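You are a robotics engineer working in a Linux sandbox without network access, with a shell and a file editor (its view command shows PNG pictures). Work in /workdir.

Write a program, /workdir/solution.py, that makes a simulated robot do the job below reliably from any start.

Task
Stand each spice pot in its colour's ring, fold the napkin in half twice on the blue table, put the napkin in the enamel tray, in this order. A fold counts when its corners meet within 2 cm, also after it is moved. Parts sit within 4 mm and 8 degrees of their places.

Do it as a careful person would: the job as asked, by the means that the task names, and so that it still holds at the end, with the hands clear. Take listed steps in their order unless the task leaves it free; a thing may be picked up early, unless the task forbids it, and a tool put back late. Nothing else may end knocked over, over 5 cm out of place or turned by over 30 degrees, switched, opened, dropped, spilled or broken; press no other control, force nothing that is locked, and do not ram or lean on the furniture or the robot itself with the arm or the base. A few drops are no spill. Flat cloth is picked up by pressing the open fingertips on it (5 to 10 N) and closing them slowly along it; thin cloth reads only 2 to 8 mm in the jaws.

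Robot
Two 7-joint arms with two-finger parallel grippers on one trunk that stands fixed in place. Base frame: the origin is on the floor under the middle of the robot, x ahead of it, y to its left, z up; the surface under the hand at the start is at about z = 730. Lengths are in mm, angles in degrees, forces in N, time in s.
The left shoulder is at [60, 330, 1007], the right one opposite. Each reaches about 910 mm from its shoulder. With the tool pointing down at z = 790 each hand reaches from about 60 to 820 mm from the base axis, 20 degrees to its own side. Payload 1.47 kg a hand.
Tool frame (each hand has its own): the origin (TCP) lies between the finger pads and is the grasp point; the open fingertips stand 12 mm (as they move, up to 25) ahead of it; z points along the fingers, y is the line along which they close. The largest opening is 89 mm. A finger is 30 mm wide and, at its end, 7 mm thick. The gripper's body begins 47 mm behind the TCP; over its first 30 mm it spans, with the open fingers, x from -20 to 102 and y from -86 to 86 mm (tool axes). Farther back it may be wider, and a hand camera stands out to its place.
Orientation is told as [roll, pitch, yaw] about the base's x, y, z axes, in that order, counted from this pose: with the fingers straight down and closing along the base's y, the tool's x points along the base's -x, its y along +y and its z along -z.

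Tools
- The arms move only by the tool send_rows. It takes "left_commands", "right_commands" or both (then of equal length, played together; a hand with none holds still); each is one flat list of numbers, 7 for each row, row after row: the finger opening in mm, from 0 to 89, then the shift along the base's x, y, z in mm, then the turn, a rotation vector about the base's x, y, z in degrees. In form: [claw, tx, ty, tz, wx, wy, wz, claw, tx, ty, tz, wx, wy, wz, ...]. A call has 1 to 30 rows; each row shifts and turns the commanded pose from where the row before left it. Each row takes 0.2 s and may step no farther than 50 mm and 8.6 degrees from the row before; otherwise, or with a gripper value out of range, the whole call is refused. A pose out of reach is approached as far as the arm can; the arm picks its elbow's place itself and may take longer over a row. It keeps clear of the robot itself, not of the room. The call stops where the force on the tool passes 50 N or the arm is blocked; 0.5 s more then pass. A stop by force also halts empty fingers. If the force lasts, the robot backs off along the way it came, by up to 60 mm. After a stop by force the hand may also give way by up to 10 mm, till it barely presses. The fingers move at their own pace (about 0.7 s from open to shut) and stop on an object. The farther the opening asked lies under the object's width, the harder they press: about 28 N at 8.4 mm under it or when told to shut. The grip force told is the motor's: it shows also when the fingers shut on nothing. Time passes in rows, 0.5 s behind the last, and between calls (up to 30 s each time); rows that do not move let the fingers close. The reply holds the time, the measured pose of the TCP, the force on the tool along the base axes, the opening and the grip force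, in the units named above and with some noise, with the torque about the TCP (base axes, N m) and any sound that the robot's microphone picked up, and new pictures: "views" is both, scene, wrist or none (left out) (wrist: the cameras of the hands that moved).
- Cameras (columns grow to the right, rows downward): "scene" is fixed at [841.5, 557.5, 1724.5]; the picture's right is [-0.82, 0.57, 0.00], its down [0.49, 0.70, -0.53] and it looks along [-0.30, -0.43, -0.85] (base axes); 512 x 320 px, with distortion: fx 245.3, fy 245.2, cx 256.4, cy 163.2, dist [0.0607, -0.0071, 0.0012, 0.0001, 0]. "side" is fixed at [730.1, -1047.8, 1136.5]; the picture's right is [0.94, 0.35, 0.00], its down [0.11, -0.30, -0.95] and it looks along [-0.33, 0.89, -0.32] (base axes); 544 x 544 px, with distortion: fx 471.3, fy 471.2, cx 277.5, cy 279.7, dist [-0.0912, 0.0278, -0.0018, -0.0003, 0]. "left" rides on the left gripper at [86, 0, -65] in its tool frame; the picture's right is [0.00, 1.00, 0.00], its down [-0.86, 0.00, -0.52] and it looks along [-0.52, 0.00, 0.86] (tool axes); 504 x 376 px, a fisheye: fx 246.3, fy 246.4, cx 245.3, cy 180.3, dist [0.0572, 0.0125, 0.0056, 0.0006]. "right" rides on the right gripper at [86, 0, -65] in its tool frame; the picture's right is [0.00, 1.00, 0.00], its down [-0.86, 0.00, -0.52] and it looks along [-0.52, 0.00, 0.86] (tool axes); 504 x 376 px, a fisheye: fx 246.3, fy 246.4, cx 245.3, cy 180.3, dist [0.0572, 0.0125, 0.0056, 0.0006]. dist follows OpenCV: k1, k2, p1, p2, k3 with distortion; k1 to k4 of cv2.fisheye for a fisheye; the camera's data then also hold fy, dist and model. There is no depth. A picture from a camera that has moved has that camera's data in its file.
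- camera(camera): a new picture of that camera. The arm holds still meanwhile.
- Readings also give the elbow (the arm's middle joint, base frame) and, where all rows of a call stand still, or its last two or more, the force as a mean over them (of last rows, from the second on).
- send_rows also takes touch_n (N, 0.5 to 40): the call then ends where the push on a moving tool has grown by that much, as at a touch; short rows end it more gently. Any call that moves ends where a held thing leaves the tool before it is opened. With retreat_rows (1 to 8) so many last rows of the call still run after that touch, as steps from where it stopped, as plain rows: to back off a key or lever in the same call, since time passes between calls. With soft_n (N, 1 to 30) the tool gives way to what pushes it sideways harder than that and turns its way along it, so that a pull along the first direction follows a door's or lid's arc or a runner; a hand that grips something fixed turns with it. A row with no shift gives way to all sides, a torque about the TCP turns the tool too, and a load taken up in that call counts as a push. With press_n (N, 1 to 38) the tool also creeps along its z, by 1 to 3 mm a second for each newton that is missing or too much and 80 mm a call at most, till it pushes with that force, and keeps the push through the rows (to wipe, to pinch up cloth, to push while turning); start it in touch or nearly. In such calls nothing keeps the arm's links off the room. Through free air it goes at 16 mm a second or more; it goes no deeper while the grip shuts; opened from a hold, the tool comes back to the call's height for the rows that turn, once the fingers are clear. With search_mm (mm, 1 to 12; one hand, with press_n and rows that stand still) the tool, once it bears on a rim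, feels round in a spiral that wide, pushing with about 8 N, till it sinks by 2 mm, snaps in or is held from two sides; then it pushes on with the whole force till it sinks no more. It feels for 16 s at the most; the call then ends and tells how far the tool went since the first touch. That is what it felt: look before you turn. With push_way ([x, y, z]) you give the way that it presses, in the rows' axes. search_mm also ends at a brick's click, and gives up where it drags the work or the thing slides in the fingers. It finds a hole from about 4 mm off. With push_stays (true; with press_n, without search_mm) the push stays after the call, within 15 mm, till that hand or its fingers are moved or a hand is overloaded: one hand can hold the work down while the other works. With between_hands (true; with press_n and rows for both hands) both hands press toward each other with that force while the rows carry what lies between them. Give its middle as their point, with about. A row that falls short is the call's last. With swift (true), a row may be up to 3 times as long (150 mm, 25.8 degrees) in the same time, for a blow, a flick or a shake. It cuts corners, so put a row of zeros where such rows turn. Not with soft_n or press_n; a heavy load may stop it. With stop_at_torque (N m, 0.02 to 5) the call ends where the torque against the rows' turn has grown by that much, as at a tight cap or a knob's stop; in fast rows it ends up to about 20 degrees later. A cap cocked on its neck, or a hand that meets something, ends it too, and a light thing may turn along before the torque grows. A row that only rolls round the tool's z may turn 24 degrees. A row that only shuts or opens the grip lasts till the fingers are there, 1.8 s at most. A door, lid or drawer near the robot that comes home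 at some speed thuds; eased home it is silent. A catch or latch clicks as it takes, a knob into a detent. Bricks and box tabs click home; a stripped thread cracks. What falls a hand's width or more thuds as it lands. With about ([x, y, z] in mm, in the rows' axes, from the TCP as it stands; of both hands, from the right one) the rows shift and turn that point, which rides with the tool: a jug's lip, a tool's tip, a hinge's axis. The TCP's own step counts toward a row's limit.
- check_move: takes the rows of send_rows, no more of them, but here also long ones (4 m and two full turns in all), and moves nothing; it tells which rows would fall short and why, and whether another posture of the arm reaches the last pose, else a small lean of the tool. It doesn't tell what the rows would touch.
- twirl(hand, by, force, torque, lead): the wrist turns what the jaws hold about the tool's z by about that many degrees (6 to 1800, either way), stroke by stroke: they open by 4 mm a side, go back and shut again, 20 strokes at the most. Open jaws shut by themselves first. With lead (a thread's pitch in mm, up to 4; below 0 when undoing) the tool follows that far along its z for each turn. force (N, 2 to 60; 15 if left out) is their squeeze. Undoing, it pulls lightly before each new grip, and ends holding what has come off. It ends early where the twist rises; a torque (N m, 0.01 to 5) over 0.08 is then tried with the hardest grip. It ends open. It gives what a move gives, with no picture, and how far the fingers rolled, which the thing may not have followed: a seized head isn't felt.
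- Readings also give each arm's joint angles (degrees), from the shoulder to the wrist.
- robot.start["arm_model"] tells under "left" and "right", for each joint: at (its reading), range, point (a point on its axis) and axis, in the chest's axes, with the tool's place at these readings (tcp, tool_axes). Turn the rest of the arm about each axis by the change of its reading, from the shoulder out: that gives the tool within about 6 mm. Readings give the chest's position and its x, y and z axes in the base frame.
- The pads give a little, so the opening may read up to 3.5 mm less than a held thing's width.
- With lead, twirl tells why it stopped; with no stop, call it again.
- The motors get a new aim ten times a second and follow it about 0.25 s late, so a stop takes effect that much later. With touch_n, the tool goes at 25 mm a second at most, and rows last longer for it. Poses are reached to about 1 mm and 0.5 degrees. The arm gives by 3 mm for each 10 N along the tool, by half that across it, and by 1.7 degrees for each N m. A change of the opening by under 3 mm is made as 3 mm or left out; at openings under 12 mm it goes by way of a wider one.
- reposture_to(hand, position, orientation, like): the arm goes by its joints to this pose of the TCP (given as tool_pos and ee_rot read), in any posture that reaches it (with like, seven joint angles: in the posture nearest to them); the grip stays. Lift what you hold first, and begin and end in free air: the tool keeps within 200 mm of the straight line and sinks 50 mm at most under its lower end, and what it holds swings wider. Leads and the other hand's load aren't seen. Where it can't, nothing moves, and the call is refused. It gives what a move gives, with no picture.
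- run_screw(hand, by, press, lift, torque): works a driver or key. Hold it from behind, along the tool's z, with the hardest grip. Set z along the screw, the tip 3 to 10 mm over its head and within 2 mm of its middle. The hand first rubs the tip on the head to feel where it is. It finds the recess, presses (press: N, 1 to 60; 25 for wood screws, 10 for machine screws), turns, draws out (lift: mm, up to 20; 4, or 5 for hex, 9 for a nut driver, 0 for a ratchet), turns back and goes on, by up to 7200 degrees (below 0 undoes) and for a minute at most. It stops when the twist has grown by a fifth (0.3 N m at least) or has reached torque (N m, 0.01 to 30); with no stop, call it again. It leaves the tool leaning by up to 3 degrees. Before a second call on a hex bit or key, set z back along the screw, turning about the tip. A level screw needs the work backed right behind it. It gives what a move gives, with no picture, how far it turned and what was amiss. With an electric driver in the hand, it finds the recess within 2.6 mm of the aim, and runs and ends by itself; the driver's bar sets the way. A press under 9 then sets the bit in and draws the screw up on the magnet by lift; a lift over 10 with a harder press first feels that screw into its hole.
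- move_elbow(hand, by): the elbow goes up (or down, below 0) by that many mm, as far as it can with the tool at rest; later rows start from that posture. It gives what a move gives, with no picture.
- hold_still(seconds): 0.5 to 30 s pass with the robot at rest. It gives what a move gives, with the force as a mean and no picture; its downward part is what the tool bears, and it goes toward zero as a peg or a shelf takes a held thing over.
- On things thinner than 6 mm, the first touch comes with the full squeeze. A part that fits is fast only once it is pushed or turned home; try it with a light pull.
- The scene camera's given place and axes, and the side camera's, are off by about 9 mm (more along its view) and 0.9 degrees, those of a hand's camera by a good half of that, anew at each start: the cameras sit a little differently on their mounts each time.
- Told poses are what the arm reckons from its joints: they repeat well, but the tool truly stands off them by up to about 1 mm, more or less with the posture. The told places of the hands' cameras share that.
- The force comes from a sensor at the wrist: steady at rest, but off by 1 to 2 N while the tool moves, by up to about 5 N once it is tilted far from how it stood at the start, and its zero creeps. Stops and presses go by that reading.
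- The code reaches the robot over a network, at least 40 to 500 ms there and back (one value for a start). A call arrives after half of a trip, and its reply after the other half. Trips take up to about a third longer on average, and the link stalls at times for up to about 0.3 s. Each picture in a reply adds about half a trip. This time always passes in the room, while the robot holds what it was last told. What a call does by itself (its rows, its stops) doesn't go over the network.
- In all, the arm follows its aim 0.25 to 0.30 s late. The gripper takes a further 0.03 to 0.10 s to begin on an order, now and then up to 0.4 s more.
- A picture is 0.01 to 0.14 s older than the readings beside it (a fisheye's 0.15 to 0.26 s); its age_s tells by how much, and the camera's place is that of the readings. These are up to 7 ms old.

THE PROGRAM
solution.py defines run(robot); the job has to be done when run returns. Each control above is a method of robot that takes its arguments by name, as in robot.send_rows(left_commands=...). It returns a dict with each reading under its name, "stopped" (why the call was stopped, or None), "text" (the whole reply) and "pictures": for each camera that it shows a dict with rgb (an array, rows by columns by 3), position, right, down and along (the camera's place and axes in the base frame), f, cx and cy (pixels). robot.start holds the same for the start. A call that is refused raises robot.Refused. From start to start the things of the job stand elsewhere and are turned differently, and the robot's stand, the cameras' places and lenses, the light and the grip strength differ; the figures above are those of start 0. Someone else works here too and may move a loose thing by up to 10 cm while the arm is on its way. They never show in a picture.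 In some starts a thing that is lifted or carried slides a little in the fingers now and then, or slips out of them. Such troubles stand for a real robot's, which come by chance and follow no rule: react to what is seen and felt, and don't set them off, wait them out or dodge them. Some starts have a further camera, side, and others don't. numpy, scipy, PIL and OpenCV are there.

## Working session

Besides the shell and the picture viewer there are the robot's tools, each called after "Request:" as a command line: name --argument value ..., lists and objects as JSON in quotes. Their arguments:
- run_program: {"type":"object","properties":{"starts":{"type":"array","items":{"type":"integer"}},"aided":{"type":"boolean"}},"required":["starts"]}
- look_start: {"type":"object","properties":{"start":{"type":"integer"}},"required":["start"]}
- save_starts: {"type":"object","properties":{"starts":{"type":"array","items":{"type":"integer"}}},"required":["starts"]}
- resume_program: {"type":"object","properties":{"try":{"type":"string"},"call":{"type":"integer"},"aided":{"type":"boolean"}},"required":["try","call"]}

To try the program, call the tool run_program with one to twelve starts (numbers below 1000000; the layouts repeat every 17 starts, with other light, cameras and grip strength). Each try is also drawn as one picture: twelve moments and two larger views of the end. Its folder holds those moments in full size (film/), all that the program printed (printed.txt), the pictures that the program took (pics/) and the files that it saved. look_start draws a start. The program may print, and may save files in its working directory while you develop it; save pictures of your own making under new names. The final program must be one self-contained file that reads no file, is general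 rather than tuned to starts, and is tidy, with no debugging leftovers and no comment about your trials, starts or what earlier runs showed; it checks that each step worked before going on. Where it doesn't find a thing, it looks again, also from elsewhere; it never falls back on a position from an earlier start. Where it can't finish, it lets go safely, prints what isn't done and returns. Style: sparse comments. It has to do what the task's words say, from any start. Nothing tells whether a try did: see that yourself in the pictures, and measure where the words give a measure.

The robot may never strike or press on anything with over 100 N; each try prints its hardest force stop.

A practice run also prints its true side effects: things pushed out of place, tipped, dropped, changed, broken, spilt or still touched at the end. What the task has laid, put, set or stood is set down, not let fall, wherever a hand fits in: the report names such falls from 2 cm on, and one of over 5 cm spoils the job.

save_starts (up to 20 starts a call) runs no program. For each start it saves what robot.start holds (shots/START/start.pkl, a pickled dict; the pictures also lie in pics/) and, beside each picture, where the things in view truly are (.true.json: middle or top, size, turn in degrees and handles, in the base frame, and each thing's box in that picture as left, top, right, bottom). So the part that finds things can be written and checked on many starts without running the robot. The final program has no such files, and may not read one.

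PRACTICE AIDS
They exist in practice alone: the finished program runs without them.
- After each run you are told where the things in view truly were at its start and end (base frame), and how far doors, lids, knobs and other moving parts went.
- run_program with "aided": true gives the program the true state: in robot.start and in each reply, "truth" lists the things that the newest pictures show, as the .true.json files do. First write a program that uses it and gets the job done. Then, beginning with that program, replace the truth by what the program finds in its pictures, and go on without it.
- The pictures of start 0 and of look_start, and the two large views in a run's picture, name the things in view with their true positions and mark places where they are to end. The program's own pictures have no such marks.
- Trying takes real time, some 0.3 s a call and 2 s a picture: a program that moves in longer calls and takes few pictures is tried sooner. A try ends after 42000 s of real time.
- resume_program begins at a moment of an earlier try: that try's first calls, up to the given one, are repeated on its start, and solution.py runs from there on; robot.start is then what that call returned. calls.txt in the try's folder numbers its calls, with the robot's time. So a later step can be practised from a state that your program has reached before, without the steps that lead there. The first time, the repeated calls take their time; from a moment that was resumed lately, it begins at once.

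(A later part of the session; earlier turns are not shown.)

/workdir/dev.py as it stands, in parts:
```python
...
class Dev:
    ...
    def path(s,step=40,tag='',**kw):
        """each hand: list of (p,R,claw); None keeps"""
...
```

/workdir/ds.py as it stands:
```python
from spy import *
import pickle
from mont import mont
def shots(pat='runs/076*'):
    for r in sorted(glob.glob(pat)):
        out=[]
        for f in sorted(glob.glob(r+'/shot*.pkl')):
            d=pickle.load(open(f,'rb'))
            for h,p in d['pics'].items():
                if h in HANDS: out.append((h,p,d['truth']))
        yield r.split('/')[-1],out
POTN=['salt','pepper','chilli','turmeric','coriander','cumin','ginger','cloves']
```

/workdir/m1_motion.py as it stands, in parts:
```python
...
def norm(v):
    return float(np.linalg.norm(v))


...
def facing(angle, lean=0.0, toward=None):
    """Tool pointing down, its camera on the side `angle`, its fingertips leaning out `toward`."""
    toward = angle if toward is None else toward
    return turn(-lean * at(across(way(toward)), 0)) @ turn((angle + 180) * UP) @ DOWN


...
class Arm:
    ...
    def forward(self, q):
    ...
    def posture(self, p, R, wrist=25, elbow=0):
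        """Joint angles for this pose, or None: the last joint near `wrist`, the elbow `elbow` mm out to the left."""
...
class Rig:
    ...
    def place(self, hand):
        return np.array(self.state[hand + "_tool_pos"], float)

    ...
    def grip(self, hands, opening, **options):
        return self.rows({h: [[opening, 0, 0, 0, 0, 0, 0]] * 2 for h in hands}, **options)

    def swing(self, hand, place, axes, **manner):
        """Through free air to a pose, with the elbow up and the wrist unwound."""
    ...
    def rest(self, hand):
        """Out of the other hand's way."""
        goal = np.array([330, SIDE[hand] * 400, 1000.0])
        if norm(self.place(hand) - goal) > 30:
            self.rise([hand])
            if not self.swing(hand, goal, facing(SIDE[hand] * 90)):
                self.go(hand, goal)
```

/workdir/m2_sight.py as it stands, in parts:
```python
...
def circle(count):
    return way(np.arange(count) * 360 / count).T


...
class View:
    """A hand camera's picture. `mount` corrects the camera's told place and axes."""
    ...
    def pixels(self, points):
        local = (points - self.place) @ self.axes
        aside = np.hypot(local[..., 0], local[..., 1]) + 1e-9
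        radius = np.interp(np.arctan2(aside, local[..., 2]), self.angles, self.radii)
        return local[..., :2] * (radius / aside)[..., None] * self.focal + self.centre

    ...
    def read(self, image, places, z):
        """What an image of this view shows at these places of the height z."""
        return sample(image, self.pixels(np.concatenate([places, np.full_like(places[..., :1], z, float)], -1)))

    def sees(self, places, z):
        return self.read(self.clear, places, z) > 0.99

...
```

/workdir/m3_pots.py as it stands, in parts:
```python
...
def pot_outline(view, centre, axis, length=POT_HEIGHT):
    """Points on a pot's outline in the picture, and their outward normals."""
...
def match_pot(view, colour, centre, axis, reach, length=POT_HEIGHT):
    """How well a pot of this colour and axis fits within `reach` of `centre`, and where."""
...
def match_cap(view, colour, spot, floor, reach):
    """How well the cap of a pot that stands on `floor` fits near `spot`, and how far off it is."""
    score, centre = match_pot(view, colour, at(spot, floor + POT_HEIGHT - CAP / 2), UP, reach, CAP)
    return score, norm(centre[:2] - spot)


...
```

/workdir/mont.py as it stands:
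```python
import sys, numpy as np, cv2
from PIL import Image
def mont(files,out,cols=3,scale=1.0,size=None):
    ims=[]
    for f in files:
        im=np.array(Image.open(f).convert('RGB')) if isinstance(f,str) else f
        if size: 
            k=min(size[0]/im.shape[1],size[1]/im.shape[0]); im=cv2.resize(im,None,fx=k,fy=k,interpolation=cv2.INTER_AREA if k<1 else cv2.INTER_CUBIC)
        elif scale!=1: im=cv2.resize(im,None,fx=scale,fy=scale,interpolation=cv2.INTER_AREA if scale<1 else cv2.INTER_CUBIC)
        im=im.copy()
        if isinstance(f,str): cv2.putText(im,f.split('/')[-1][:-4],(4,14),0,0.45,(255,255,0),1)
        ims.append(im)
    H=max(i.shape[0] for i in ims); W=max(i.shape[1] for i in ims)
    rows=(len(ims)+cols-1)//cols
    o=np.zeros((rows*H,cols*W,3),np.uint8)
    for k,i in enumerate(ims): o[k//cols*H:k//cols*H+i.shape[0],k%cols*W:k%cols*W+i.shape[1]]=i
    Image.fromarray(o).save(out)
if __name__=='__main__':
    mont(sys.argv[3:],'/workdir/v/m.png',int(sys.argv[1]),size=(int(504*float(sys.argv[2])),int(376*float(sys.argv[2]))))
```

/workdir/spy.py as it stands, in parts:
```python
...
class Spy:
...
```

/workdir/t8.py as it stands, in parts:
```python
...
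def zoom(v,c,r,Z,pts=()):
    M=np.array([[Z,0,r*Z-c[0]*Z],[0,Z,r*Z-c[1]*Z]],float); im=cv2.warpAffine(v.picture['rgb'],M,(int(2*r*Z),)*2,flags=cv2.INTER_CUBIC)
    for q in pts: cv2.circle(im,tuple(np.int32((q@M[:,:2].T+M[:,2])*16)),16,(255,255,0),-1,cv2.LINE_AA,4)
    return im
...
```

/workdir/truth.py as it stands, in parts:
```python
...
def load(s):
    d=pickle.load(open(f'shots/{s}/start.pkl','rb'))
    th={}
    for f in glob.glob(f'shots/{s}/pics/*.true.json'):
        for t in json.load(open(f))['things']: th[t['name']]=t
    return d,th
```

```bash
cd /workdir; for d in runs/079*; do echo "== $d"; grep -E "##" $d/log.txt | grep -vE "stand \[|survey| pot [a-z]+ \[" | sed 's/   ## //' | sed -E 's/np.float[0-9]+//g; s/([0-9]\.[0-9][0-9])[0-9]+/\1/g; s/between/b/; s/depth/d/; s/seated/s/' | tr '\n' ' ' | cut -c1-1500; echo; done
```

```text
== runs/079_start200
cal 5 [-2.9 -0.1 12.4  0.1  0.1 -0.1] [ 416.1 -262.9  279.1] 0.28 cal 4 [ 1.8 -7.6  0.8  0.   0.5  0.1] 0.76 --- purple b 0.81 2.0 d 0.79 0 s ((0.97), 4.05) --- black b 0.59 1.5 d 1.20 6 s ((0.54), 8.56) --- blue b 0.82 1.0 d 1.0 34 s ((0.96), 1.34) --- green b 0.86 1.0 d 1.10 0 s ((0.97), 2.70) --- red b 0.75 1.5 d 1.0 4 s ((0.93), 1.74) --- orange b 0.61 5.5 b 0.65 1.0 d 0.20 34 s ((1.0), 0.01) --- yellow b 0.72 1.8 d 1.39 0 s ((0.99), 4.26) --- white b 0.27 3.8 d 1.10 34 s ((0.68), 2.39) final [[0.89, 0.02], [0.75, 2.56], [0.67, 1.56], [0.68, 3.36], [0.85, 3.47], [0.94, 2.4], [0.9, 2.4], [0.83, 1.27]] final [[0.97, 2.63], [0.65, 2.99], [0.7, 2.94], [0.98, 2.92], [0.83, 2.32], [0.83, 1.65], [0.97, 1.83], [0.82, 4.68]] final [[1.0, 4.71], [0.81, 3.92], [0.77, 6.25], [1.0, 5.66], [0.96, 7.05], [0.93, 7.06], [1.0, 6.35], [0.92, 2.86]] 

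== runs/079_start201
cal 6 [-4.4  1.3 -3.9 -0.1  0.2 -0.5] [ 465.7 -260.5  149.8] 0.40 cal 4 [ 2.8 -1.1  1.5 -0.3  0.4  0.2] 0.47 --- purple b 1.0 1.8 d 1.29 2 s ((1.0), 1.33) --- black b 1.0 1.0 d 0.39 0 s ((0.74), 2.69) --- blue b 0.94 2.5 d 1.5 0 s ((0.96), 1.81) --- green b 0.99 1.0 TROUBLE the green pot slipped from the fingers [{'name': 'coriander pot', 'centre': [816.0, -568.0, 745.0], 'size': [30.0, 30.0, 56.0], 'yaw': -51.0, 'tilt': 90, 'foot_top_z': [725.0, 765.0]}] --- red b 0.97 1.8 d 0.39 0 s ((1.0), 1.79) --- orange b 0.97 1.9 d 0.0 0 s ((0.91), 0.00) --- yellow b 0.81 1.9 TROUBLE a pot was lost on its way [{'name': 'turmeric pot', 'centre': [451.0, -445.0, 745.0], 'size': [30.0, 30.0, 56.0], 'yaw': -2.0, 'tilt': 90, 'foot_top_z': [729.0, 761.0]}, {'name': 'coriander pot', 'centre': [816.0, -568.0, 745.0], 'size': [30.0, 30.0, 56.0], 'yaw': -51.0, 'tilt': 90, 'foot_top_z': [725.0, 765.0]}] --- white b 0.33 14.3 b 0.34 14.2 b 0.32 14.5 d 12.39 26 d 1.29 24 s ((0.67), 4.06) final [[0.96, 2.38], [0.71, 2.76], [0.58, 1.75], [0.97, 1.67], [0.83, 9.31], [0.58, 3.54], [0.84, 2.26], [0.92, 0.01]] final [[0.99, 1.33], [0.84, 3.5], [0.54, 3.01], [0.98, 1.19], [0.3, 15.58], [0.58, 15.82], [0.89, 2.4], [0.94, 1.21]] final [[1.0, 1.51], [0.64, 3.13], [0.73, 1.76], [0.96, 3.0], [0.74, 13.19], [0.42, 17.74], [0.99, 3.32], [0.81, 3.52]] 

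== runs/079_start202
cal 6 [ 4.3  4.3  0.5  0.  -0.5  0.6] [ 648.1 -392.   282.6] 0.26 cal 4 [ 9.2 -0.1 -1.  -0.1 -0.8 -0. ] 0.83 --- purple b 0.93 1.8 d 1.10 0 s ((1.0), 1.33) --- black b 0.96 2.5 d 1.39 34 s ((0.63), 0.01) --- blue b 0.85 1.8 d 1.29 0 s ((0.99), 2.74) --- green b 0.39 19.0 b 0.98 1.8 d 1.29 0 s ((0.98), 1.79) --- red b 0.84 1.3 d 1.10 2 s ((0.96), 1.30) --- orange b 0.88 1.5 d 12.0 6 s ((0.99), 1.26) --- yellow b 0.83 1.5 d 1.10 0 s ((0.98), 1.30) --- white b 0.19 1.9 d 0.39 26 s ((0.69), 1.77) final [[0.93, 2.41], [0.94, 1.67], [0.49, 4.52], [0.85, 2.48], [0.94, 2.66], [1.0, 2.55], [0.91, 3.96], [0.85, 1.21]] final [[0.97, 3.58], [0.64, 4.44], [0.65, 1.21], [0.91, 2.47], [0.8, 3.75], [0.96, 3.47], [0.98, 4.78], [0.73, 4.38]] final [[1.0, 3.23], [0.8, 1.2], [0.83, 4.27], [0.97, 4.84], [0.92, 4.16], [0.94, 5.84], [0.94, 5.07], [0.96, 2.65]] 

== runs/079_start203
cal 6 [-0.4  2.5 -3.6 -0.  -0.1  0.3] [ 514.8 -252.5  352.8] 0.26 cal 4 [-3.4 -2.   9.5  0.   0.5  0.5] 0.56 --- purple b 1.0 1.1 d 19.20 22 s ((0.91), 2.50) --- black b 1.0 1.6 d 1.10 34 s ((0.84), 1.80) --- blue b 1.0 1.6 d 0.20 0 s ((0.98), 2.69) --- green b 1.0 1.8 d 2.20 2 s ((0.96), 2.69) --- red b 1.0 1.6 d 0.60 0 s ((0.99), 1.34) --- orange b 0.87 1.5 TROUBLE the orange pot slipped from the fingers [{'name': 'ginger pot', 'centre': [698.0, -543.0, 745.0], 'size': [30.0, 30.0, 56.0], 'yaw': -82.0, 'tilt': 90, 'foot_top_z': [729.0, 762.0]}] --- yellow b 0.99 1.9 d 4.60 26 s ((0.95), 1.35) --- white b 0.21 1.8 d 1.39 2 s ((0.69), 1.21) final [[0.91, 2.62], [1.0, 1.58], [0.49, 5.03], [0.94, 2.59], [0.95, 2.41], [0.98, 2.4], [0.97, 1.67], [0.8, 9.3]] final [[0.94, 3.56], [0.67, 1.23], [0.46, 12.94], [0.84, 4.21], [1.0, 4.4], [0.94, 3.04], [0.93, 2.92], [0.32, 14.25]] final [[1.0, 2.84], [0.8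, 1.77], [0.76, 1.91], [0.97, 2.93], [0.88, 4.19], [0.95, 2.45], [0.97, 2.69], [0.84, 13.33]] 

== runs/079_start204
cal 6 [ 1.2  1.2  2.4  0.1  0.8 -0. ] [ 446.6 -171.3  237.1] 0.23 cal 4 [ 5.   3.4  3.5  0.   0.  -0.1] 0.28 --- purple b 0.07 8.5 b 0.96 2.5 d 2.5 2 s ((0.97), 2.95) --- black b 0.97 1.9 d 6.29 8 d 6.20 8 d 6.20 8 d 6.0 6 d 5.89 6 TROUBLE the black pot did not go into its ring [] --- blue b 0.91 2.5 d 0.89 34 s ((0.99), 1.79) --- green b 0.9 1.0 d 0.60 0 s ((0.98), 1.79) --- red b 0.91 1.9 d 1.29 2 s ((0.99), 1.33) --- orange b 0.8 1.9 d 0.5 0 s ((0.88), 1.79) --- yellow b 0.61 1.0 d 1.10 0 s ((0.94), 2.71) --- white b 0.28 1.6 d 1.29 30 s ((0.74), 1.75) final [[0.9, 2.67], [0.68, 1.31], [0.54, 4.35], [0.82, 1.6], [0.69, 3.46], [0.85, 1.14], [0.95, 1.76], [0.79, 1.32]] final [[0.98, 2.39], [0.66, 5.33], [0.69, 5.58], [0.99, 2.69], [0.94, 1.27], [0.86, 2.67], [0.87, 2.67], [0.84, 3.85]] final [[1.0, 4.74], [0.67, 2.99], [0.66, 3.99], [1.0, 2.74], [0.98, 3.13], [0.99, 4.02], [0.89, 4.39], [0.96, 4.26]] 

== runs/079_start205
cal 5 [ 1.   0.4 10.2  0.  -0.   0.2] [ 429.5 -190.1  198.4] 0.30 cal 4 [ 0.4 -1.6 -6.5 -0.1 -0.2  0.1] 0.59 --- purple b 0.98 1.9 d 0.39 0 s ((0.99), 1.33) --- black b 1.0 3.6 d 11.70 0 d 0.79 32 s ((0.68), 2.77) --- blue b 0.99 2.0 d 0.89 34 s ((0.99), 1.19) --- green b 0.97 2.0 d 13.10 0 d 1.10 34 s ((0.96), 2.94) --- red b 0.98 2.0 d 0.29 34 s ((1.0), 2.95) --- orange b 0.86 1.9 d 0.89 16 s ((0.87), 1.35) --- yellow b 0.91 2.0 d 0.10 16 s ((0.97), 1.35) --- white b 0.34 15.0 b 0.34 14.8 b 0.33 13.4 d 12.20 34 d 0.5 34 s ((0.68), 1.80) final [[0.85, 2.31], [0.69, 1.3], [0.55, 2.76], [0.85, 1.16], [0.88, 1.09], [0.65, 4.55], [0.97, 3.51], [0.82, 2.39]] final [[0.97, 4.61], [0.69, 4.8], [0.61, 1.96], [0.96, 3.17], [0.99, 1.73], [0.93,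 1.66], [0.84, 2.36], [0.94, 3.4]] final [[0.98, 4.58], [0.68, 1.24], [0.73, 4.54], [0.95, 5.44], [0.99, 4.56], [0.98, 5.2], [0.87, 5.5], [0.66, 3.51]] 

== runs/079_start206
cal 6 [-2.4  2.1  0.4  0.1 -0.4 -0.1] [ 514.  -298.5  175.5] 0.25 cal 4 [ 1.3  4.  -8.3  0.2  0.   0. ] 0.77 --- purple b 0.34 15.1 b 0.88 1.0 d 1.0 0 s ((1.0), 0.00) --- black b 1.0 1.0 d 0.29 30 s ((0.75), 2.93) --- blue b 1.0 1.9 d 1.10 0 s ((0.97), 1.34) --- green b 0.89 1.9 d 1.29 0 s ((0.92), 1.78) --- red b 0.95 1.9 d 0.89 0 s ((1.0), 1.79) --- orange b 0.9 1.9 d 0.79 0 s ((0.91), 1.34) --- yellow b 0.96 1.8 d -0.70 0 s ((0.99), 0.03) --- white b 0.19 1.9 d 0.70 20 s ((0.67), 2.95) final [[0.93, 3.74], [0.7, 5.25], [0.39, 7.31], [0.92, 4.83], [0.84, 3.98], [0.74, 2.2], [0.94, 2.27], [0.86, 3.71]] final [[0.99, 5.25], [0.66, 3.7], [0.49, 14.44], [0.94, 5.05], [0.99, 4.18], [0.93, 3.75], [0.94, 4.91], [1.0, 3.57]] final [[0.99, 6.18], [0.73, 1.24], [0.68, 4.15], [0.9, 5.38], [1.0, 6.3], [0.99, 6.3], [0.94, 6.99], [0.77, 4.39]] 

== runs/079_start207
cal 6 [ 0.9 -3.7  3.8 -0.   0.5  0.3] [ 389.4 -182.3    5.8] 0.32 cal 3 [ 0.1  3.9  8.   0.3 -0.   0.1] 0.44 --- purple b 0.99 1.0 d 1.10 0 s ((0.93), 1.36) --- black b 0.93 1.0 TROUBLE a pot was lost on its way [{'name': 'pepper pot', 'centre': [558.0, -64.0, 745.0], 'size': [30.0, 30.0, 56.0], 'yaw': -17.0, 'tilt': 90, 'foot_top_z': [724.0, 766.0]}] --- blue b 1.0 1.7 d 1.39 0 s ((0.98), 2.99) --- green b 0.94 1.0 d -1.20 0 s ((0.95), 1.36) --- red b 0.98 1.7 d 4.0 2 s ((0.99), 1.82) --- orange b 0.93 2.0 d 12.39 12 s ((0.98), 1.19) --- yellow b 0.96 1.0 d 0.60 0 s ((0.97), 1.37) --- white b 0.36 1.7 d 1.29 0 s ((0.68), 1.35) final [[0.82, 1.21], [1.0, 3.13], [0.58, 5.64], [0.88, 2.36], [0.95, 1.29], [1.0, 1.34], [0.91, 1.27], [0.86, 1.14]] final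 [[0.95, 2.64], [0.67, 1.34], [0.64, 11.36], [0.8, 1.18], [0.98, 1.74], [0.96, 1.23], [0.89, 1.96], [0.79, 1.46]] final [[0.97, 3.12], [0.75, 2.08], [0.25, 16.16], [0.99, 3.63], [0.97, 3.82], [0.96, 4.22], [0.96, 2.85], [0.97, 3.02]] 

== runs/079_start208
cal 6 [ 4.4 -5.6  3.5  0.4  0.2  0.7] [ 519.  -180.3  257.6] 0.34 cal 4 [ 2.3 -3.7 -0.4 -0.1  0.1 -0.3] 0.43 --- purple b 0.67 1.9 d 1.20 0 s ((0.97), 3.00) --- black b 0.66 2.0 d 2.29 2 s ((0.69), 1.19) --- blue b 0.65 2.0 d 1.10 0 s ((1.0), 1.82) --- green b 0.63 0.0 d 1.10 0 s ((1.0), 1.38) --- red b 0.62 0.9 d 1.60 0 s ((0.96), 2.64) --- orange b 0.63 1.9 d 1.60 12 s ((0.99), 1.37) --- yellow b 0.61 0.9 d 0.20 6 s ((0.99), 1.82) --- white b 0.16 1.0 d 1.0 14 s ((0.65), 1.36) final [[0.94, 3.81], [0.68, 2.87], [0.57, 1.17], [0.9, 2.26], [0.87, 2.53], [0.95, 1.18], [0.96, 2.93], [0.83, 4.02]] final [[1.0, 2.66], [0.62, 2.98], [0.73, 1.48], [0.97, 1.94], [0.96, 4.01], [0.83, 2.66], [1.0, 1.19], [0.77, 2.45]] final [[1.0, 3.1], [0.72, 4.09], [0.76, 3.02], [1.0, 3.4], [0.97, 1.68], [0.96, 3.6], [0.94, 6.94], [0.95, 4.89]] 

== runs/079_start209
cal 6 [ 2.1 -3.2 -4.5  0.4 -0.3  0.5] [ 547.8 -307.7  270.3] 0.48 cal 4 [  2.4   0.1 -10.3  -0.1  -0.6   0.7] 0.91 --- purple b 1.0 1.9 d 1.20 0 s ((0.96), 2.99) --- black b 0.96 1.9 d 1.79 34 s ((0.68), 1.20) --- blue b 1.0 1.9 d 1.29 34 s ((0.92), 1.35) --- green b 1.0 1.9 d 1.29 0 s ((0.97), 2.72) --- red b 0.97 1.9 d 1.39 0 s ((0.95), 1.83) --- orange b 0.88 3.3 d 0.39 34 s ((0.95), 0.00) --- yellow b 0.96 1.9 d 1.79 2 s ((1.0), 1.83) --- white b 0.31 5.7 b 0.37 3.3 d 0.20 34 s ((0.66), 2.73) final [[0.99, 1.18], [0.71, 2.74], [0.65, 2.54], [0.87, 2.5], [0.88, 1.14], [0.94, 1.67], [0.95, 1.76], [0.88, 1.29]] final [[0.98, 5.49], [0.63, 4.56], [0.7, 3.95], [0.99, 4.19], [0.88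, 2.72], [0.86, 3.63], [0.92, 2.75], [0.72, 1.44]] final [[1.0, 4.61], [0.76, 1.79], [0.85, 5.85], [1.0, 4.72], [0.98, 5.25], [0.98, 3.77], [1.0, 5.11], [0.97, 4.5]] 

== runs/079_start210
cal 6 [-2.   1.5 -5.1 -0.2  0.3  0.7] [ 494.1 -321.6    4.6] 0.36 cal 4 [-4.6 -2.6  7.5 -0.4  0.5  0.6] 0.60 --- purple b 1.0 1.6 d 0.60 0 s ((0.97), 1.36) --- black b 0.96 1.8 d 0.79 34 s ((0.79), 1.33) --- blue b 1.0 1.8 d 1.70 0 s ((1.0), 1.33) --- green b 1.0 3.3 d 0.79 0 s ((0.97), 1.83) --- red b 1.0 1.8 d 0.20 0 s ((0.98), 1.34) --- orange b 0.98 3.2 d 1.10 34 s ((1.0), 2.95) --- yellow b 1.0 1.8 d 1.5 22 s ((0.95), 1.79) --- white b 0.28 12.1 b 0.29 13.4 b 0.29 14.7 d 1.0 18 s ((0.82), 1.36) final [[0.96, 2.39], [1.0, 1.09], [0.53, 8.28], [0.94, 1.76], [0.99, 4.14], [0.92, 3.89], [0.9, 5.01], [0.9, 2.52]] final [[0.99, 0.03], [0.72, 3.72], [0.55, 2.66], [0.88, 1.14], [0.95, 2.49], [0.98, 1.76], [0.9, 1.95], [0.93, 1.43]] final [[0.99, 6.24], [0.68, 3.48], [0.68, 3.73], [0.97, 5.29], [0.98, 5.14], [0.98, 5.15], [0.97, 4.69], [0.96, 4.18]] 

== runs/079_start211
cal 6 [-1.1 -0.4 -3.  -0.7  0.2 -0.3] [ 458.9 -118.6  263.2] 0.29 cal 4 [-1.5  3.2 -5.5  0.1  0.3  0.2] 0.37 --- purple b 1.0 1.9 d 0.79 0 s ((0.93), 2.71) --- black b 0.06 3.4 b 1.0 1.9 d 1.60 34 s ((0.73), 2.69) --- blue b 1.0 1.6 d 1.70 34 s ((0.96), 1.35) --- green b 1.0 1.9 d 1.20 0 s ((0.97), 1.35) --- red b 1.0 1.6 d 1.70 0 s ((0.96), 1.36) --- orange b 1.0 1.6 d 1.39 34 s ((0.96), 1.80) --- yellow b 0.99 1.9 d 0.79 0 s ((1.0), 1.79) --- white b 0.41 1.6 d 1.29 34 s ((0.66), 1.82) final [[0.85, 2.62], [0.68, 3.6], [0.64, 1.17], [0.72, 3.31], [0.83, 1.59], [0.86, 1.17], [0.94, 1.71], [0.87, 1.8]] final [[0.95, 2.93], [0.65, 3.97], [0.74, 1.89], [0.96, 2.77], [0.95, 2.51], [0.82, 2.68], [0.95, 1.24], [0.8, 1.91]] final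 [[0.99, 4.57], [0.66, 1.34], [0.83, 2.92], [0.97, 6.01], [0.97, 6.46], [0.85, 5.38], [0.97, 3.75], [0.91, 3.01]] 
```

```bash
cd /workdir; cat >> ds.py <<'E'
import re
def mounts(name):
    L=[np.array(m.split(),float) for m in re.findall(r'## cal \d+ \[([^\]]*)\]',open(f'runs/{name}/log.txt').read())]
    return {'right':L[-2],'left':L[-1]}
def pshots(pat):
    for r in sorted(glob.glob(pat)):
        name=r.split('/')[-1]; M=mounts(name); log=open(r+'/log.txt').read().split('\n'); gaps={}; tcp={}; cur={'left':88.,'right':88.}; P={}
        for l in log:
            m=re.match(r'(\d+) ',l)
            if not m: continue
            for h,p,gp in re.findall(r'\|([lr]) \[([^\]]*)\].*?gap([\d.]+)',l): h={'l':'left','r':'right'}[h]; cur[h]=float(gp); P[h]=np.array(p.split(),float)
            gaps[int(m[1])]=dict(cur); tcp[int(m[1])]=dict(P)
        for f in sorted(glob.glob(r+'/shot*.pkl')):
            d=pickle.load(open(f,'rb'))
            for h,p in d['pics'].items():
                if h in HANDS: yield name,d['n'],h,(lambda p=p,h=h,n=d['n'],M=M,gaps=gaps:View(p,M[h],gaps[n][h])),gaps[d['n']][h],tcp[d['n']].get(h),d['truth']
CN=dict(zip(POTN,['white','black','red','yellow','green','blue','orange','purple']))
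E
cat > t9.py <<'E'
from ds import *
from t8 import zoom
ims=[]
for name,n,h,V,gap,tcp,T in pshots('runs/079*'):
    if h=='right' and tcp[2]<785 and 44<gap<52:
        k=min(POTN,key=lambda k:norm(np.array(T[k+' pot']['centre'])[:2]-tcp[:2]) if k+' pot' in T else 999); c=np.array(T[k+' pot']['centre']); v=V()
        s1,m1=match_pot(v,CN[k],at(tcp,758),UP,10); s2,o2=match_cap(v,CN[k],tcp[:2],TABLE,10)
        if CN[k] in('white','black') or norm(c[:2]-tcp[:2])>3: print(name,n,CN[k],'true off',round(norm(c[:2]-tcp[:2]),1),'full',round(s1,2),round(norm(m1[:2]-tcp[:2]),1),'cap',round(s2,2),round(o2,1))
        if CN[k]=='white' and len(ims)<12 and n%2==0: ims.append(zoom(v,np.array([245,235]),90,1.5,pot_outline(v,at(tcp,758),UP)[0]))
mont(ims,'v/m.png',6)
E
python3 t9.py
```

```text
079_start200 62 black true off 2.2 full 0.55 4.2 cap 0.58 1.4
079_start200 173 white true off 1.4 full 0.28 1.0 cap 0.29 2.9
079_start201 62 black true off 2.0 full 0.89 3.3 cap 0.99 2.5
079_start201 155 white true off 0.0 full 0.45 3.0 cap 0.34 10.3
079_start201 164 white true off 0.0 full 0.45 2.8 cap 0.37 14.2
079_start201 173 white true off 1.0 full 0.43 2.9 cap 0.3 10.2
079_start202 64 black true off 2.2 full 0.74 1.7 cap 0.98 1.9
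079_start202 98 green true off 53.6 full 0.23 15.4 cap 0.42 19.1
079_start202 145 orange true off 4.5 full 0.63 3.7 cap 0.89 2.3
079_start202 180 white true off 2.2 full 0.21 1.0 cap 0.2 1.0
079_start203 63 black true off 2.2 full 0.91 2.0 cap 1.0 1.6
079_start203 160 white true off 1.0 full 0.24 1.0 cap 0.21 3.2
079_start204 45 purple true off 66.0 full 0.06 16.8 cap 0.07 8.5
079_start204 75 black true off 0.0 full 0.74 1.7 cap 0.98 1.0
079_start204 207 white true off 0.0 full 0.29 2.7 cap 0.29 2.8
079_start205 62 black true off 0.0 full 0.89 1.0 cap 1.0 3.6
079_start205 178 white true off 2.0 full 0.45 0.0 cap 0.34 15.1
079_start205 187 white true off 1.0 full 0.45 3.0 cap 0.33 13.5
079_start205 196 white true off 1.0 full 0.43 1.5 cap 0.34 14.9
079_start206 45 purple true off 50.0 full 0.27 14.6 cap 0.34 14.7
079_start206 75 black true off 1.4 full 0.92 3.3 cap 1.0 2.9
079_start206 177 white true off 0.0 full 0.22 2.4 cap 0.19 1.9
079_start207 62 black true off 0.0 full 0.9 1.3 cap 0.92 0.0
079_start207 161 white true off 1.0 full 0.36 1.5 cap 0.37 1.7
079_start208 62 black true off 0.0 full 0.74 1.0 cap 0.69 2.0
079_start208 164 white true off 1.0 full 0.2 1.0 cap 0.17 1.0
079_start209 62 black true off 0.0 full 0.89 1.7 cap 0.96 1.9
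079_start209 164 white true off 0.0 full 0.37 3.1 cap 0.32 6.6
079_start209 173 white true off 1.0 full 0.42 3.1 cap 0.37 3.3
079_start210 62 black true off 0.0 full 0.87 1.0 cap 0.96 3.2
079_start210 164 white true off 0.0 full 0.31 4.4 cap 0.27 13.4
079_start210 173 white true off 1.0 full 0.33 3.0 cap 0.29 13.3
079_start210 182 white true off 0.0 full 0.32 3.0 cap 0.29 14.4
079_start211 62 black true off 92.7 full 0.05 6.0 cap 0.06 1.9
079_start211 75 black true off 0.0 full 0.9 1.0 cap 1.0 1.9
079_start211 177 white true off 0.0 full 0.39 2.9 cap 0.4 3.3
```

View /workdir/v/m.png

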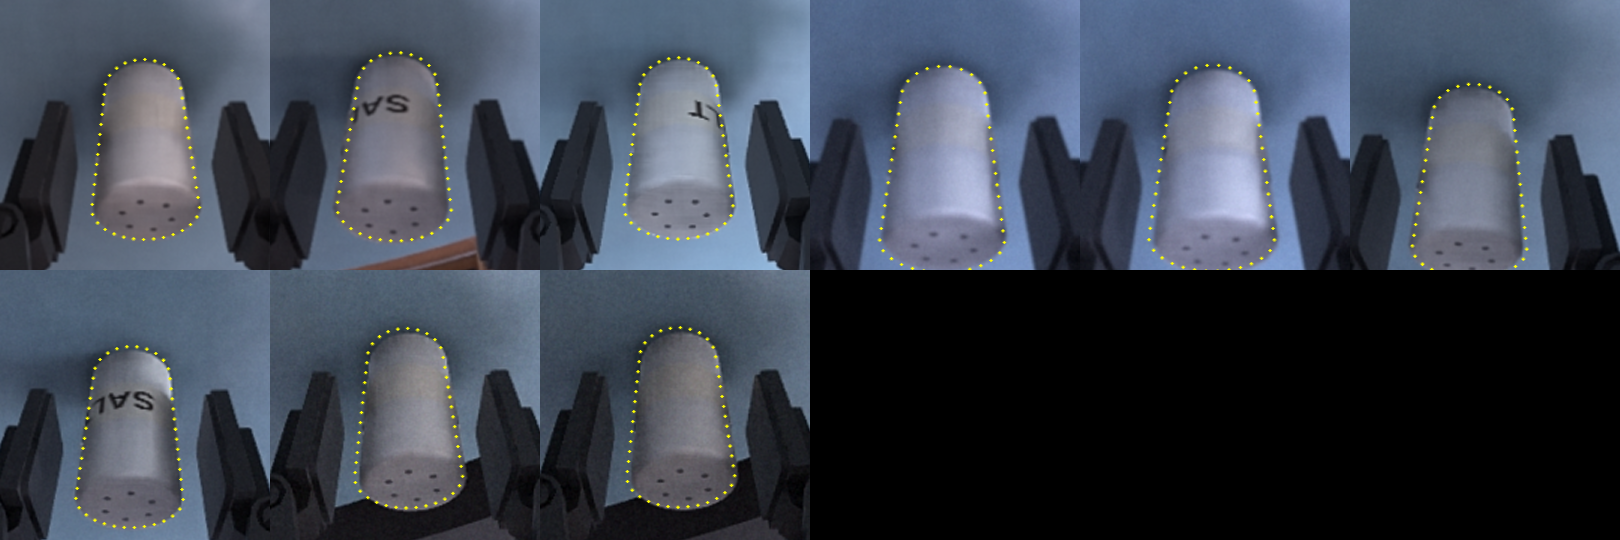

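```bash
cd /workdir; for s in 201 203 207; do grep -B4 -A8 TROUBLE runs/079_start$s/log.txt | cut -c1-170 | grep -v "##  *\[" ; echo; done; cat > t9.py <<'E'
from ds import *
from t8 import zoom
ims=[]
for name,n,h,V,gap,tcp,T in pshots('runs/079_start20[137]'):
    for k in POTN:
        t=T.get(k+' pot')
        if t and t['tilt']>45 and h=='right':
            c=np.array(t['centre']); v=V()
            if v.sees(c[:2]+circle(6)*30,745).all() and norm(c[:2]-v.place[:2])<1.3*(v.place[2]-745):
                d=norm(c-v.place); z=zoom(v,v.pixels(c),246*60/d,100/(246*60/d)); z=cv2.resize(z,(200,200)); cv2.putText(z,f'{name[-3:]} {n} {d:.0f}',(3,12),0,.4,(255,255,0)); ims.append(z)
print(len(ims)); mont(ims[:24],'v/m.png',8)
E
python3 t9.py
```

```text
96 camera {'camera': 'right'}
   ## between 0.99 1.0
97 send  1s t158  |r [ 786 -590  777] y160 F[0 0 0] gap30.0 g21
98 send  2s t159 stopped in row 3 (right hand): the held thing left the tool; |r [ 787 -590  893] y160 F[0 1 0] gap20.5 g0
   ## TROUBLE the green pot slipped from the fingers
99 camera {'camera': 'right'}
100 send  1s t161  |r [ 786 -590  893] y160 F[0 0 0] gap88.2 g0
101 repo  2s t164  |r [ 726 -569  939] y160 F[0 0 0] gap88.2 g0 q[-19  35  -1  80   0  46   0] e-400
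102 camera {'camera': 'right'}
   ## --- red
103 repo  2s t166  |r [ 506 -582  890] y150 F[0 0 0] gap88.2 g0 q[-30  13   0 115   0  53   0] e-387
104 send  1s t167  |r [ 507 -580  860] y150 F[0 0 0] gap88.2 g0
--
143 send  1s t229  |r [ 460 -598  776] y116 F[1 0 0] gap30.0 g23
144 send  2s t230  |r [ 461 -598  890] y116 F[ 0  0 -1] gap30.0 g23
145 send  4s t234 stopped in row 12 (right hand): the held thing left the tool |r [ 452 -358  889] y-155 F[0 0 0] gap19.8 g0
     > heard: thud
   ## TROUBLE a pot was lost on its way
146 camera {'camera': 'right'}
147 send  1s t236  |r [ 452 -358  889] y-155 F[0 0 0] gap88.5 g0
148 repo  1s t238  |r [ 463 -359  949] y176 F[0 0 0] gap88.5 g0 q[ -5 -11   0 132   0  59   0] e-329
149 camera {'camera': 'right'}
   ## --- white
150 repo  2s t240  |r [ 442 -634  890] y126 F[0 0 0] gap88.5 g0 q[-36   9  -2 120   0  52  16] e-389
151 send  1s t242  |r [ 441 -637  861] y126 F[0 0 0] gap88.5 g0

131 camera {'camera': 'right'}
   ## between 0.87 1.5
132 send  2s t202  |r [ 549 -566  776] y124 F[ 0 -1  0] gap29.7 g23
133 send  2s t203 stopped in row 3 (right hand): the held thing left the tool; |r [ 549 -566  891] y124 F[ 0 -1  0] gap20.5 g0
   ## TROUBLE the orange pot slipped from the fingers
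134 camera {'camera': 'right'}
135 send  1s t205  |r [ 550 -566  891] y124 F[0 0 0] gap87.1 g0
136 repo  1s t207  |r [ 561 -571  949] y154 F[0 0 0] gap87.1 g0 q[-26  17   0  98   0  65   0] e-390
137 camera {'camera': 'right'}
   ## --- yellow
138 repo  2s t209  |r [ 533 -481  890] y115 F[ 0 -1  0] gap87.1 g0 q[-17  10  -1 118   0  52  48] e-360
139 send  1s t210  |r [ 532 -481  860] y115 F[ 0 -1  0] gap87.1 g0

63 send  2s t101  |r [ 767 -523  776] y165 F[0 0 0] gap30.0 g22
64 send  2s t103  |r [ 767 -523  889] y165 F[0 0 0] gap30.0 g22
65 send  4s t107 stopped in row 15 (right hand): the held thing left the tool |r [ 459 -197  889] y147 F[0 0 0] gap20.4 g0
     > heard: thud, thud
   ## TROUBLE a pot was lost on its way
66 camera {'camera': 'right'}
67 send  2s t110  |r [ 459 -197  891] y147 F[0 0 0] gap88.4 g0
68 repo  2s t112  |r [ 470 -194  949] y-161 F[0 0 0] gap88.4 g0 q[ 18  -6   0 127   0  59   0] e-323
69 camera {'camera': 'right'}
   ## --- blue
70 repo  2s t114  |r [ 568 -297  890] y-176 F[0 0 0] gap88.4 g0 q[  3  12   0 115   0  53   0] e-323
71 send  2s t116  |r [ 570 -299  860] y-177 F[0 0 0] gap88.4 g0

10
```

View /workdir/v/m.png

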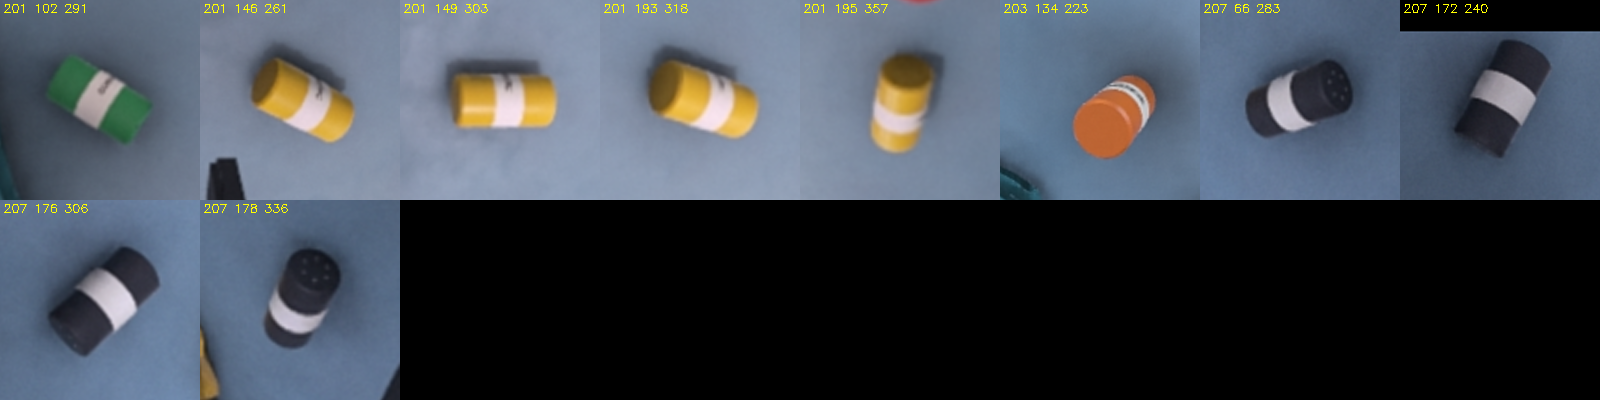

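```bash
cd /workdir; cat > t9.py <<'E'
from ds import *
for name,n,h,V,gap,tcp,T in pshots('runs/079_start20[137]'):
    s=[(k,T[k+' pot']['centre'],T[k+' pot']['yaw']) for k in POTN if k+' pot' in T and T[k+' pot']['tilt']>10]
    if s and s!=globals().get('last'): print(name,n,s)
    last=s
E
python3 t9.py; cat > solution.py <<'E'
import sys; sys.path.insert(0,'/workdir')
from spy import *
def run(robot):
    S=Spy(robot); g=Rig(S); print(list(robot.start['pictures']))
    g.rest('left'); 
    for p,a,l in(([560,-50],20,76),([560,-50],0,76),([600,-50],-20,76),([420,50],30,76),([420,50],60,76)):
        print('   ##',p,a,l,[g.arm['right'].posture(at(p,z),facing(a,l)) for z in (775,890)])
    print(g.swing('right',[600,-20,930],facing(0,76)))
    g.grip(['right'],30)
    g.go('right',[600,-20,850]); S.camera(camera='side'); S.camera(camera='scene')
E
python3 - <<'E'
import sys; sys.path.insert(0,'/workdir')
from spy import *
import pickle
st=pickle.load(open(sorted(glob.glob('shots/*/start.pkl'))[0],'rb'))
A=Arm(st['arm_model']['right'],st); print(A.range.tolist()); 
for p,a,l in(([560,-50],20,76),([560,-50],0,76),([600,-50],-20,76),([420,50],30,76),([420,50],60,76),([420,-520],-30,76),([520,-520],-30,76),([520,-520],-70,76),([620,-560],-20,76),([360,-560],-80,76)):
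    for z in(775,890):
        q=A.posture(at(p,z),facing(a,l),wrist=0); print(p,a,z,q, None if q is None else A.forward(q)[2][[3,5]].round().tolist())
E
```

```text
079_start201 99 [('coriander', [819.0, -566.0, 745.0], -51.0)]
079_start201 102 [('coriander', [816.0, -568.0, 745.0], -51.0)]
079_start201 146 [('turmeric', [451.0, -445.0, 745.0], -2.0), ('coriander', [816.0, -568.0, 745.0], -51.0)]
079_start203 134 [('ginger', [654.0, -550.0, 763.0], -165.0)]
079_start203 137 [('ginger', [698.0, -543.0, 745.0], -82.0)]
079_start207 66 [('pepper', [558.0, -64.0, 745.0], -17.0)]
[[-175.0, 175.0], [-116.0, 118.0], [-175.0, 175.0], [-3.0, 181.0], [-175.0, 175.0], [-95.0, 178.0], [-175.0, 175.0]]
[560, -50] 20 775 [ 36.2  59.7  -0.  126.4  15.9 -81.8   1.7] [[285.0, -165.0, 1110.0], [318.0, -140.0, 761.0]]
[560, -50] 20 890 [ 36.9  36.6  -0.  138.8  17.3 -71.6  -1.4] [[233.0, -200.0, 1211.0], [317.0, -137.0, 876.0]]
[560, -50] 0 775 [  43.4   35.8    0.   128.1 -132.5   64.7  167.8] [[215.0, -183.0, 1214.0], [338.0, -66.0, 907.0]]
[560, -50] 0 890 [  41.9   16.3    0.   133.4 -127.8   55.   155.7] [[159.0, -241.0, 1273.0], [337.0, -81.0, 1017.0]]
[600, -50] -20 775 [  45.6   44.4   -0.   110.7 -106.5   67.1  155.4] [[230.0, -157.0, 1180.0], [380.0, -4.0, 902.0]]
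[600, -50] -20 890 [  45.1   27.5   -0.   116.9 -102.3   64.2  144.1] [[188.0, -201.0, 1243.0], [374.0, -15.0, 1009.0]]
[420, 50] 30 775 [  57.1   29.5    0.   142.4 -151.7   68.8  176. ] [[163.0, -170.0, 1236.0], [231.0, -65.0, 908.0]]
[420, 50] 30 890 [  55.     6.5    0.   146.8 -148.9   52.3  166.1] [[109.0, -260.0, 1292.0], [237.0, -77.0, 1021.0]]
[420, 50] 60 775 [ 35.4  59.1   0.  134.  -23.8 -88.   -5.4] [[287.0, -168.0, 1112.0], [285.0, -170.0, 761.0]]
[420, 50] 60 890 [  39.6    6.1   -0.   147.2  154.3   51.3 -168.4] [[124.0, -277.0, 1293.0], [296.0, -134.0, 1022.0]]
[420, -520] -30 775 None None
[420, -520] -30 890 None None
[520, -520] -30 775 None None
[520, -520] -30 890 [-15.   32.9   0.  153.3  14.7 -82.    1.6] [[256.0, -382.0, 1225.0], [295.0, -393.0, 876.0]]
[520, -520] -70 775 [   1.8   34.3    0.   131.6 -104.3   72.   166. ] [[268.0, -323.0, 1220.0], [427.0, -318.0, 906.0]]
[520, -520] -70 890 [   1.2   13.5   -0.   138.3 -100.    68.8  151.4] [[179.0, -327.0, 1280.0], [409.0, -323.0, 1014.0]]
[620, -560] -20 775 [-24.1  60.5   0.  121.3  -4.  -77.7  -0.1] [[316.0, -444.0, 1106.0], [378.0, -472.0, 761.0]]
[620, -560] -20 890 [-24.2  38.3   0.  133.6  -4.4 -67.9   0.6] [[263.0, -421.0, 1204.0], [377.0, -473.0, 876.0]]
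[360, -560] -80 775 [  -2.7   25.5    0.   153.  -102.5   75.7  178.6] [[233.0, -338.0, 1249.0], [320.0, -342.0, 908.0]]
[360, -560] -80 890 [ -4.   -4.7  -0.  161.9 -97.4  71.7 156.7] [[88.0, -332.0, 1303.0], [292.0, -346.0, 1017.0]]
```

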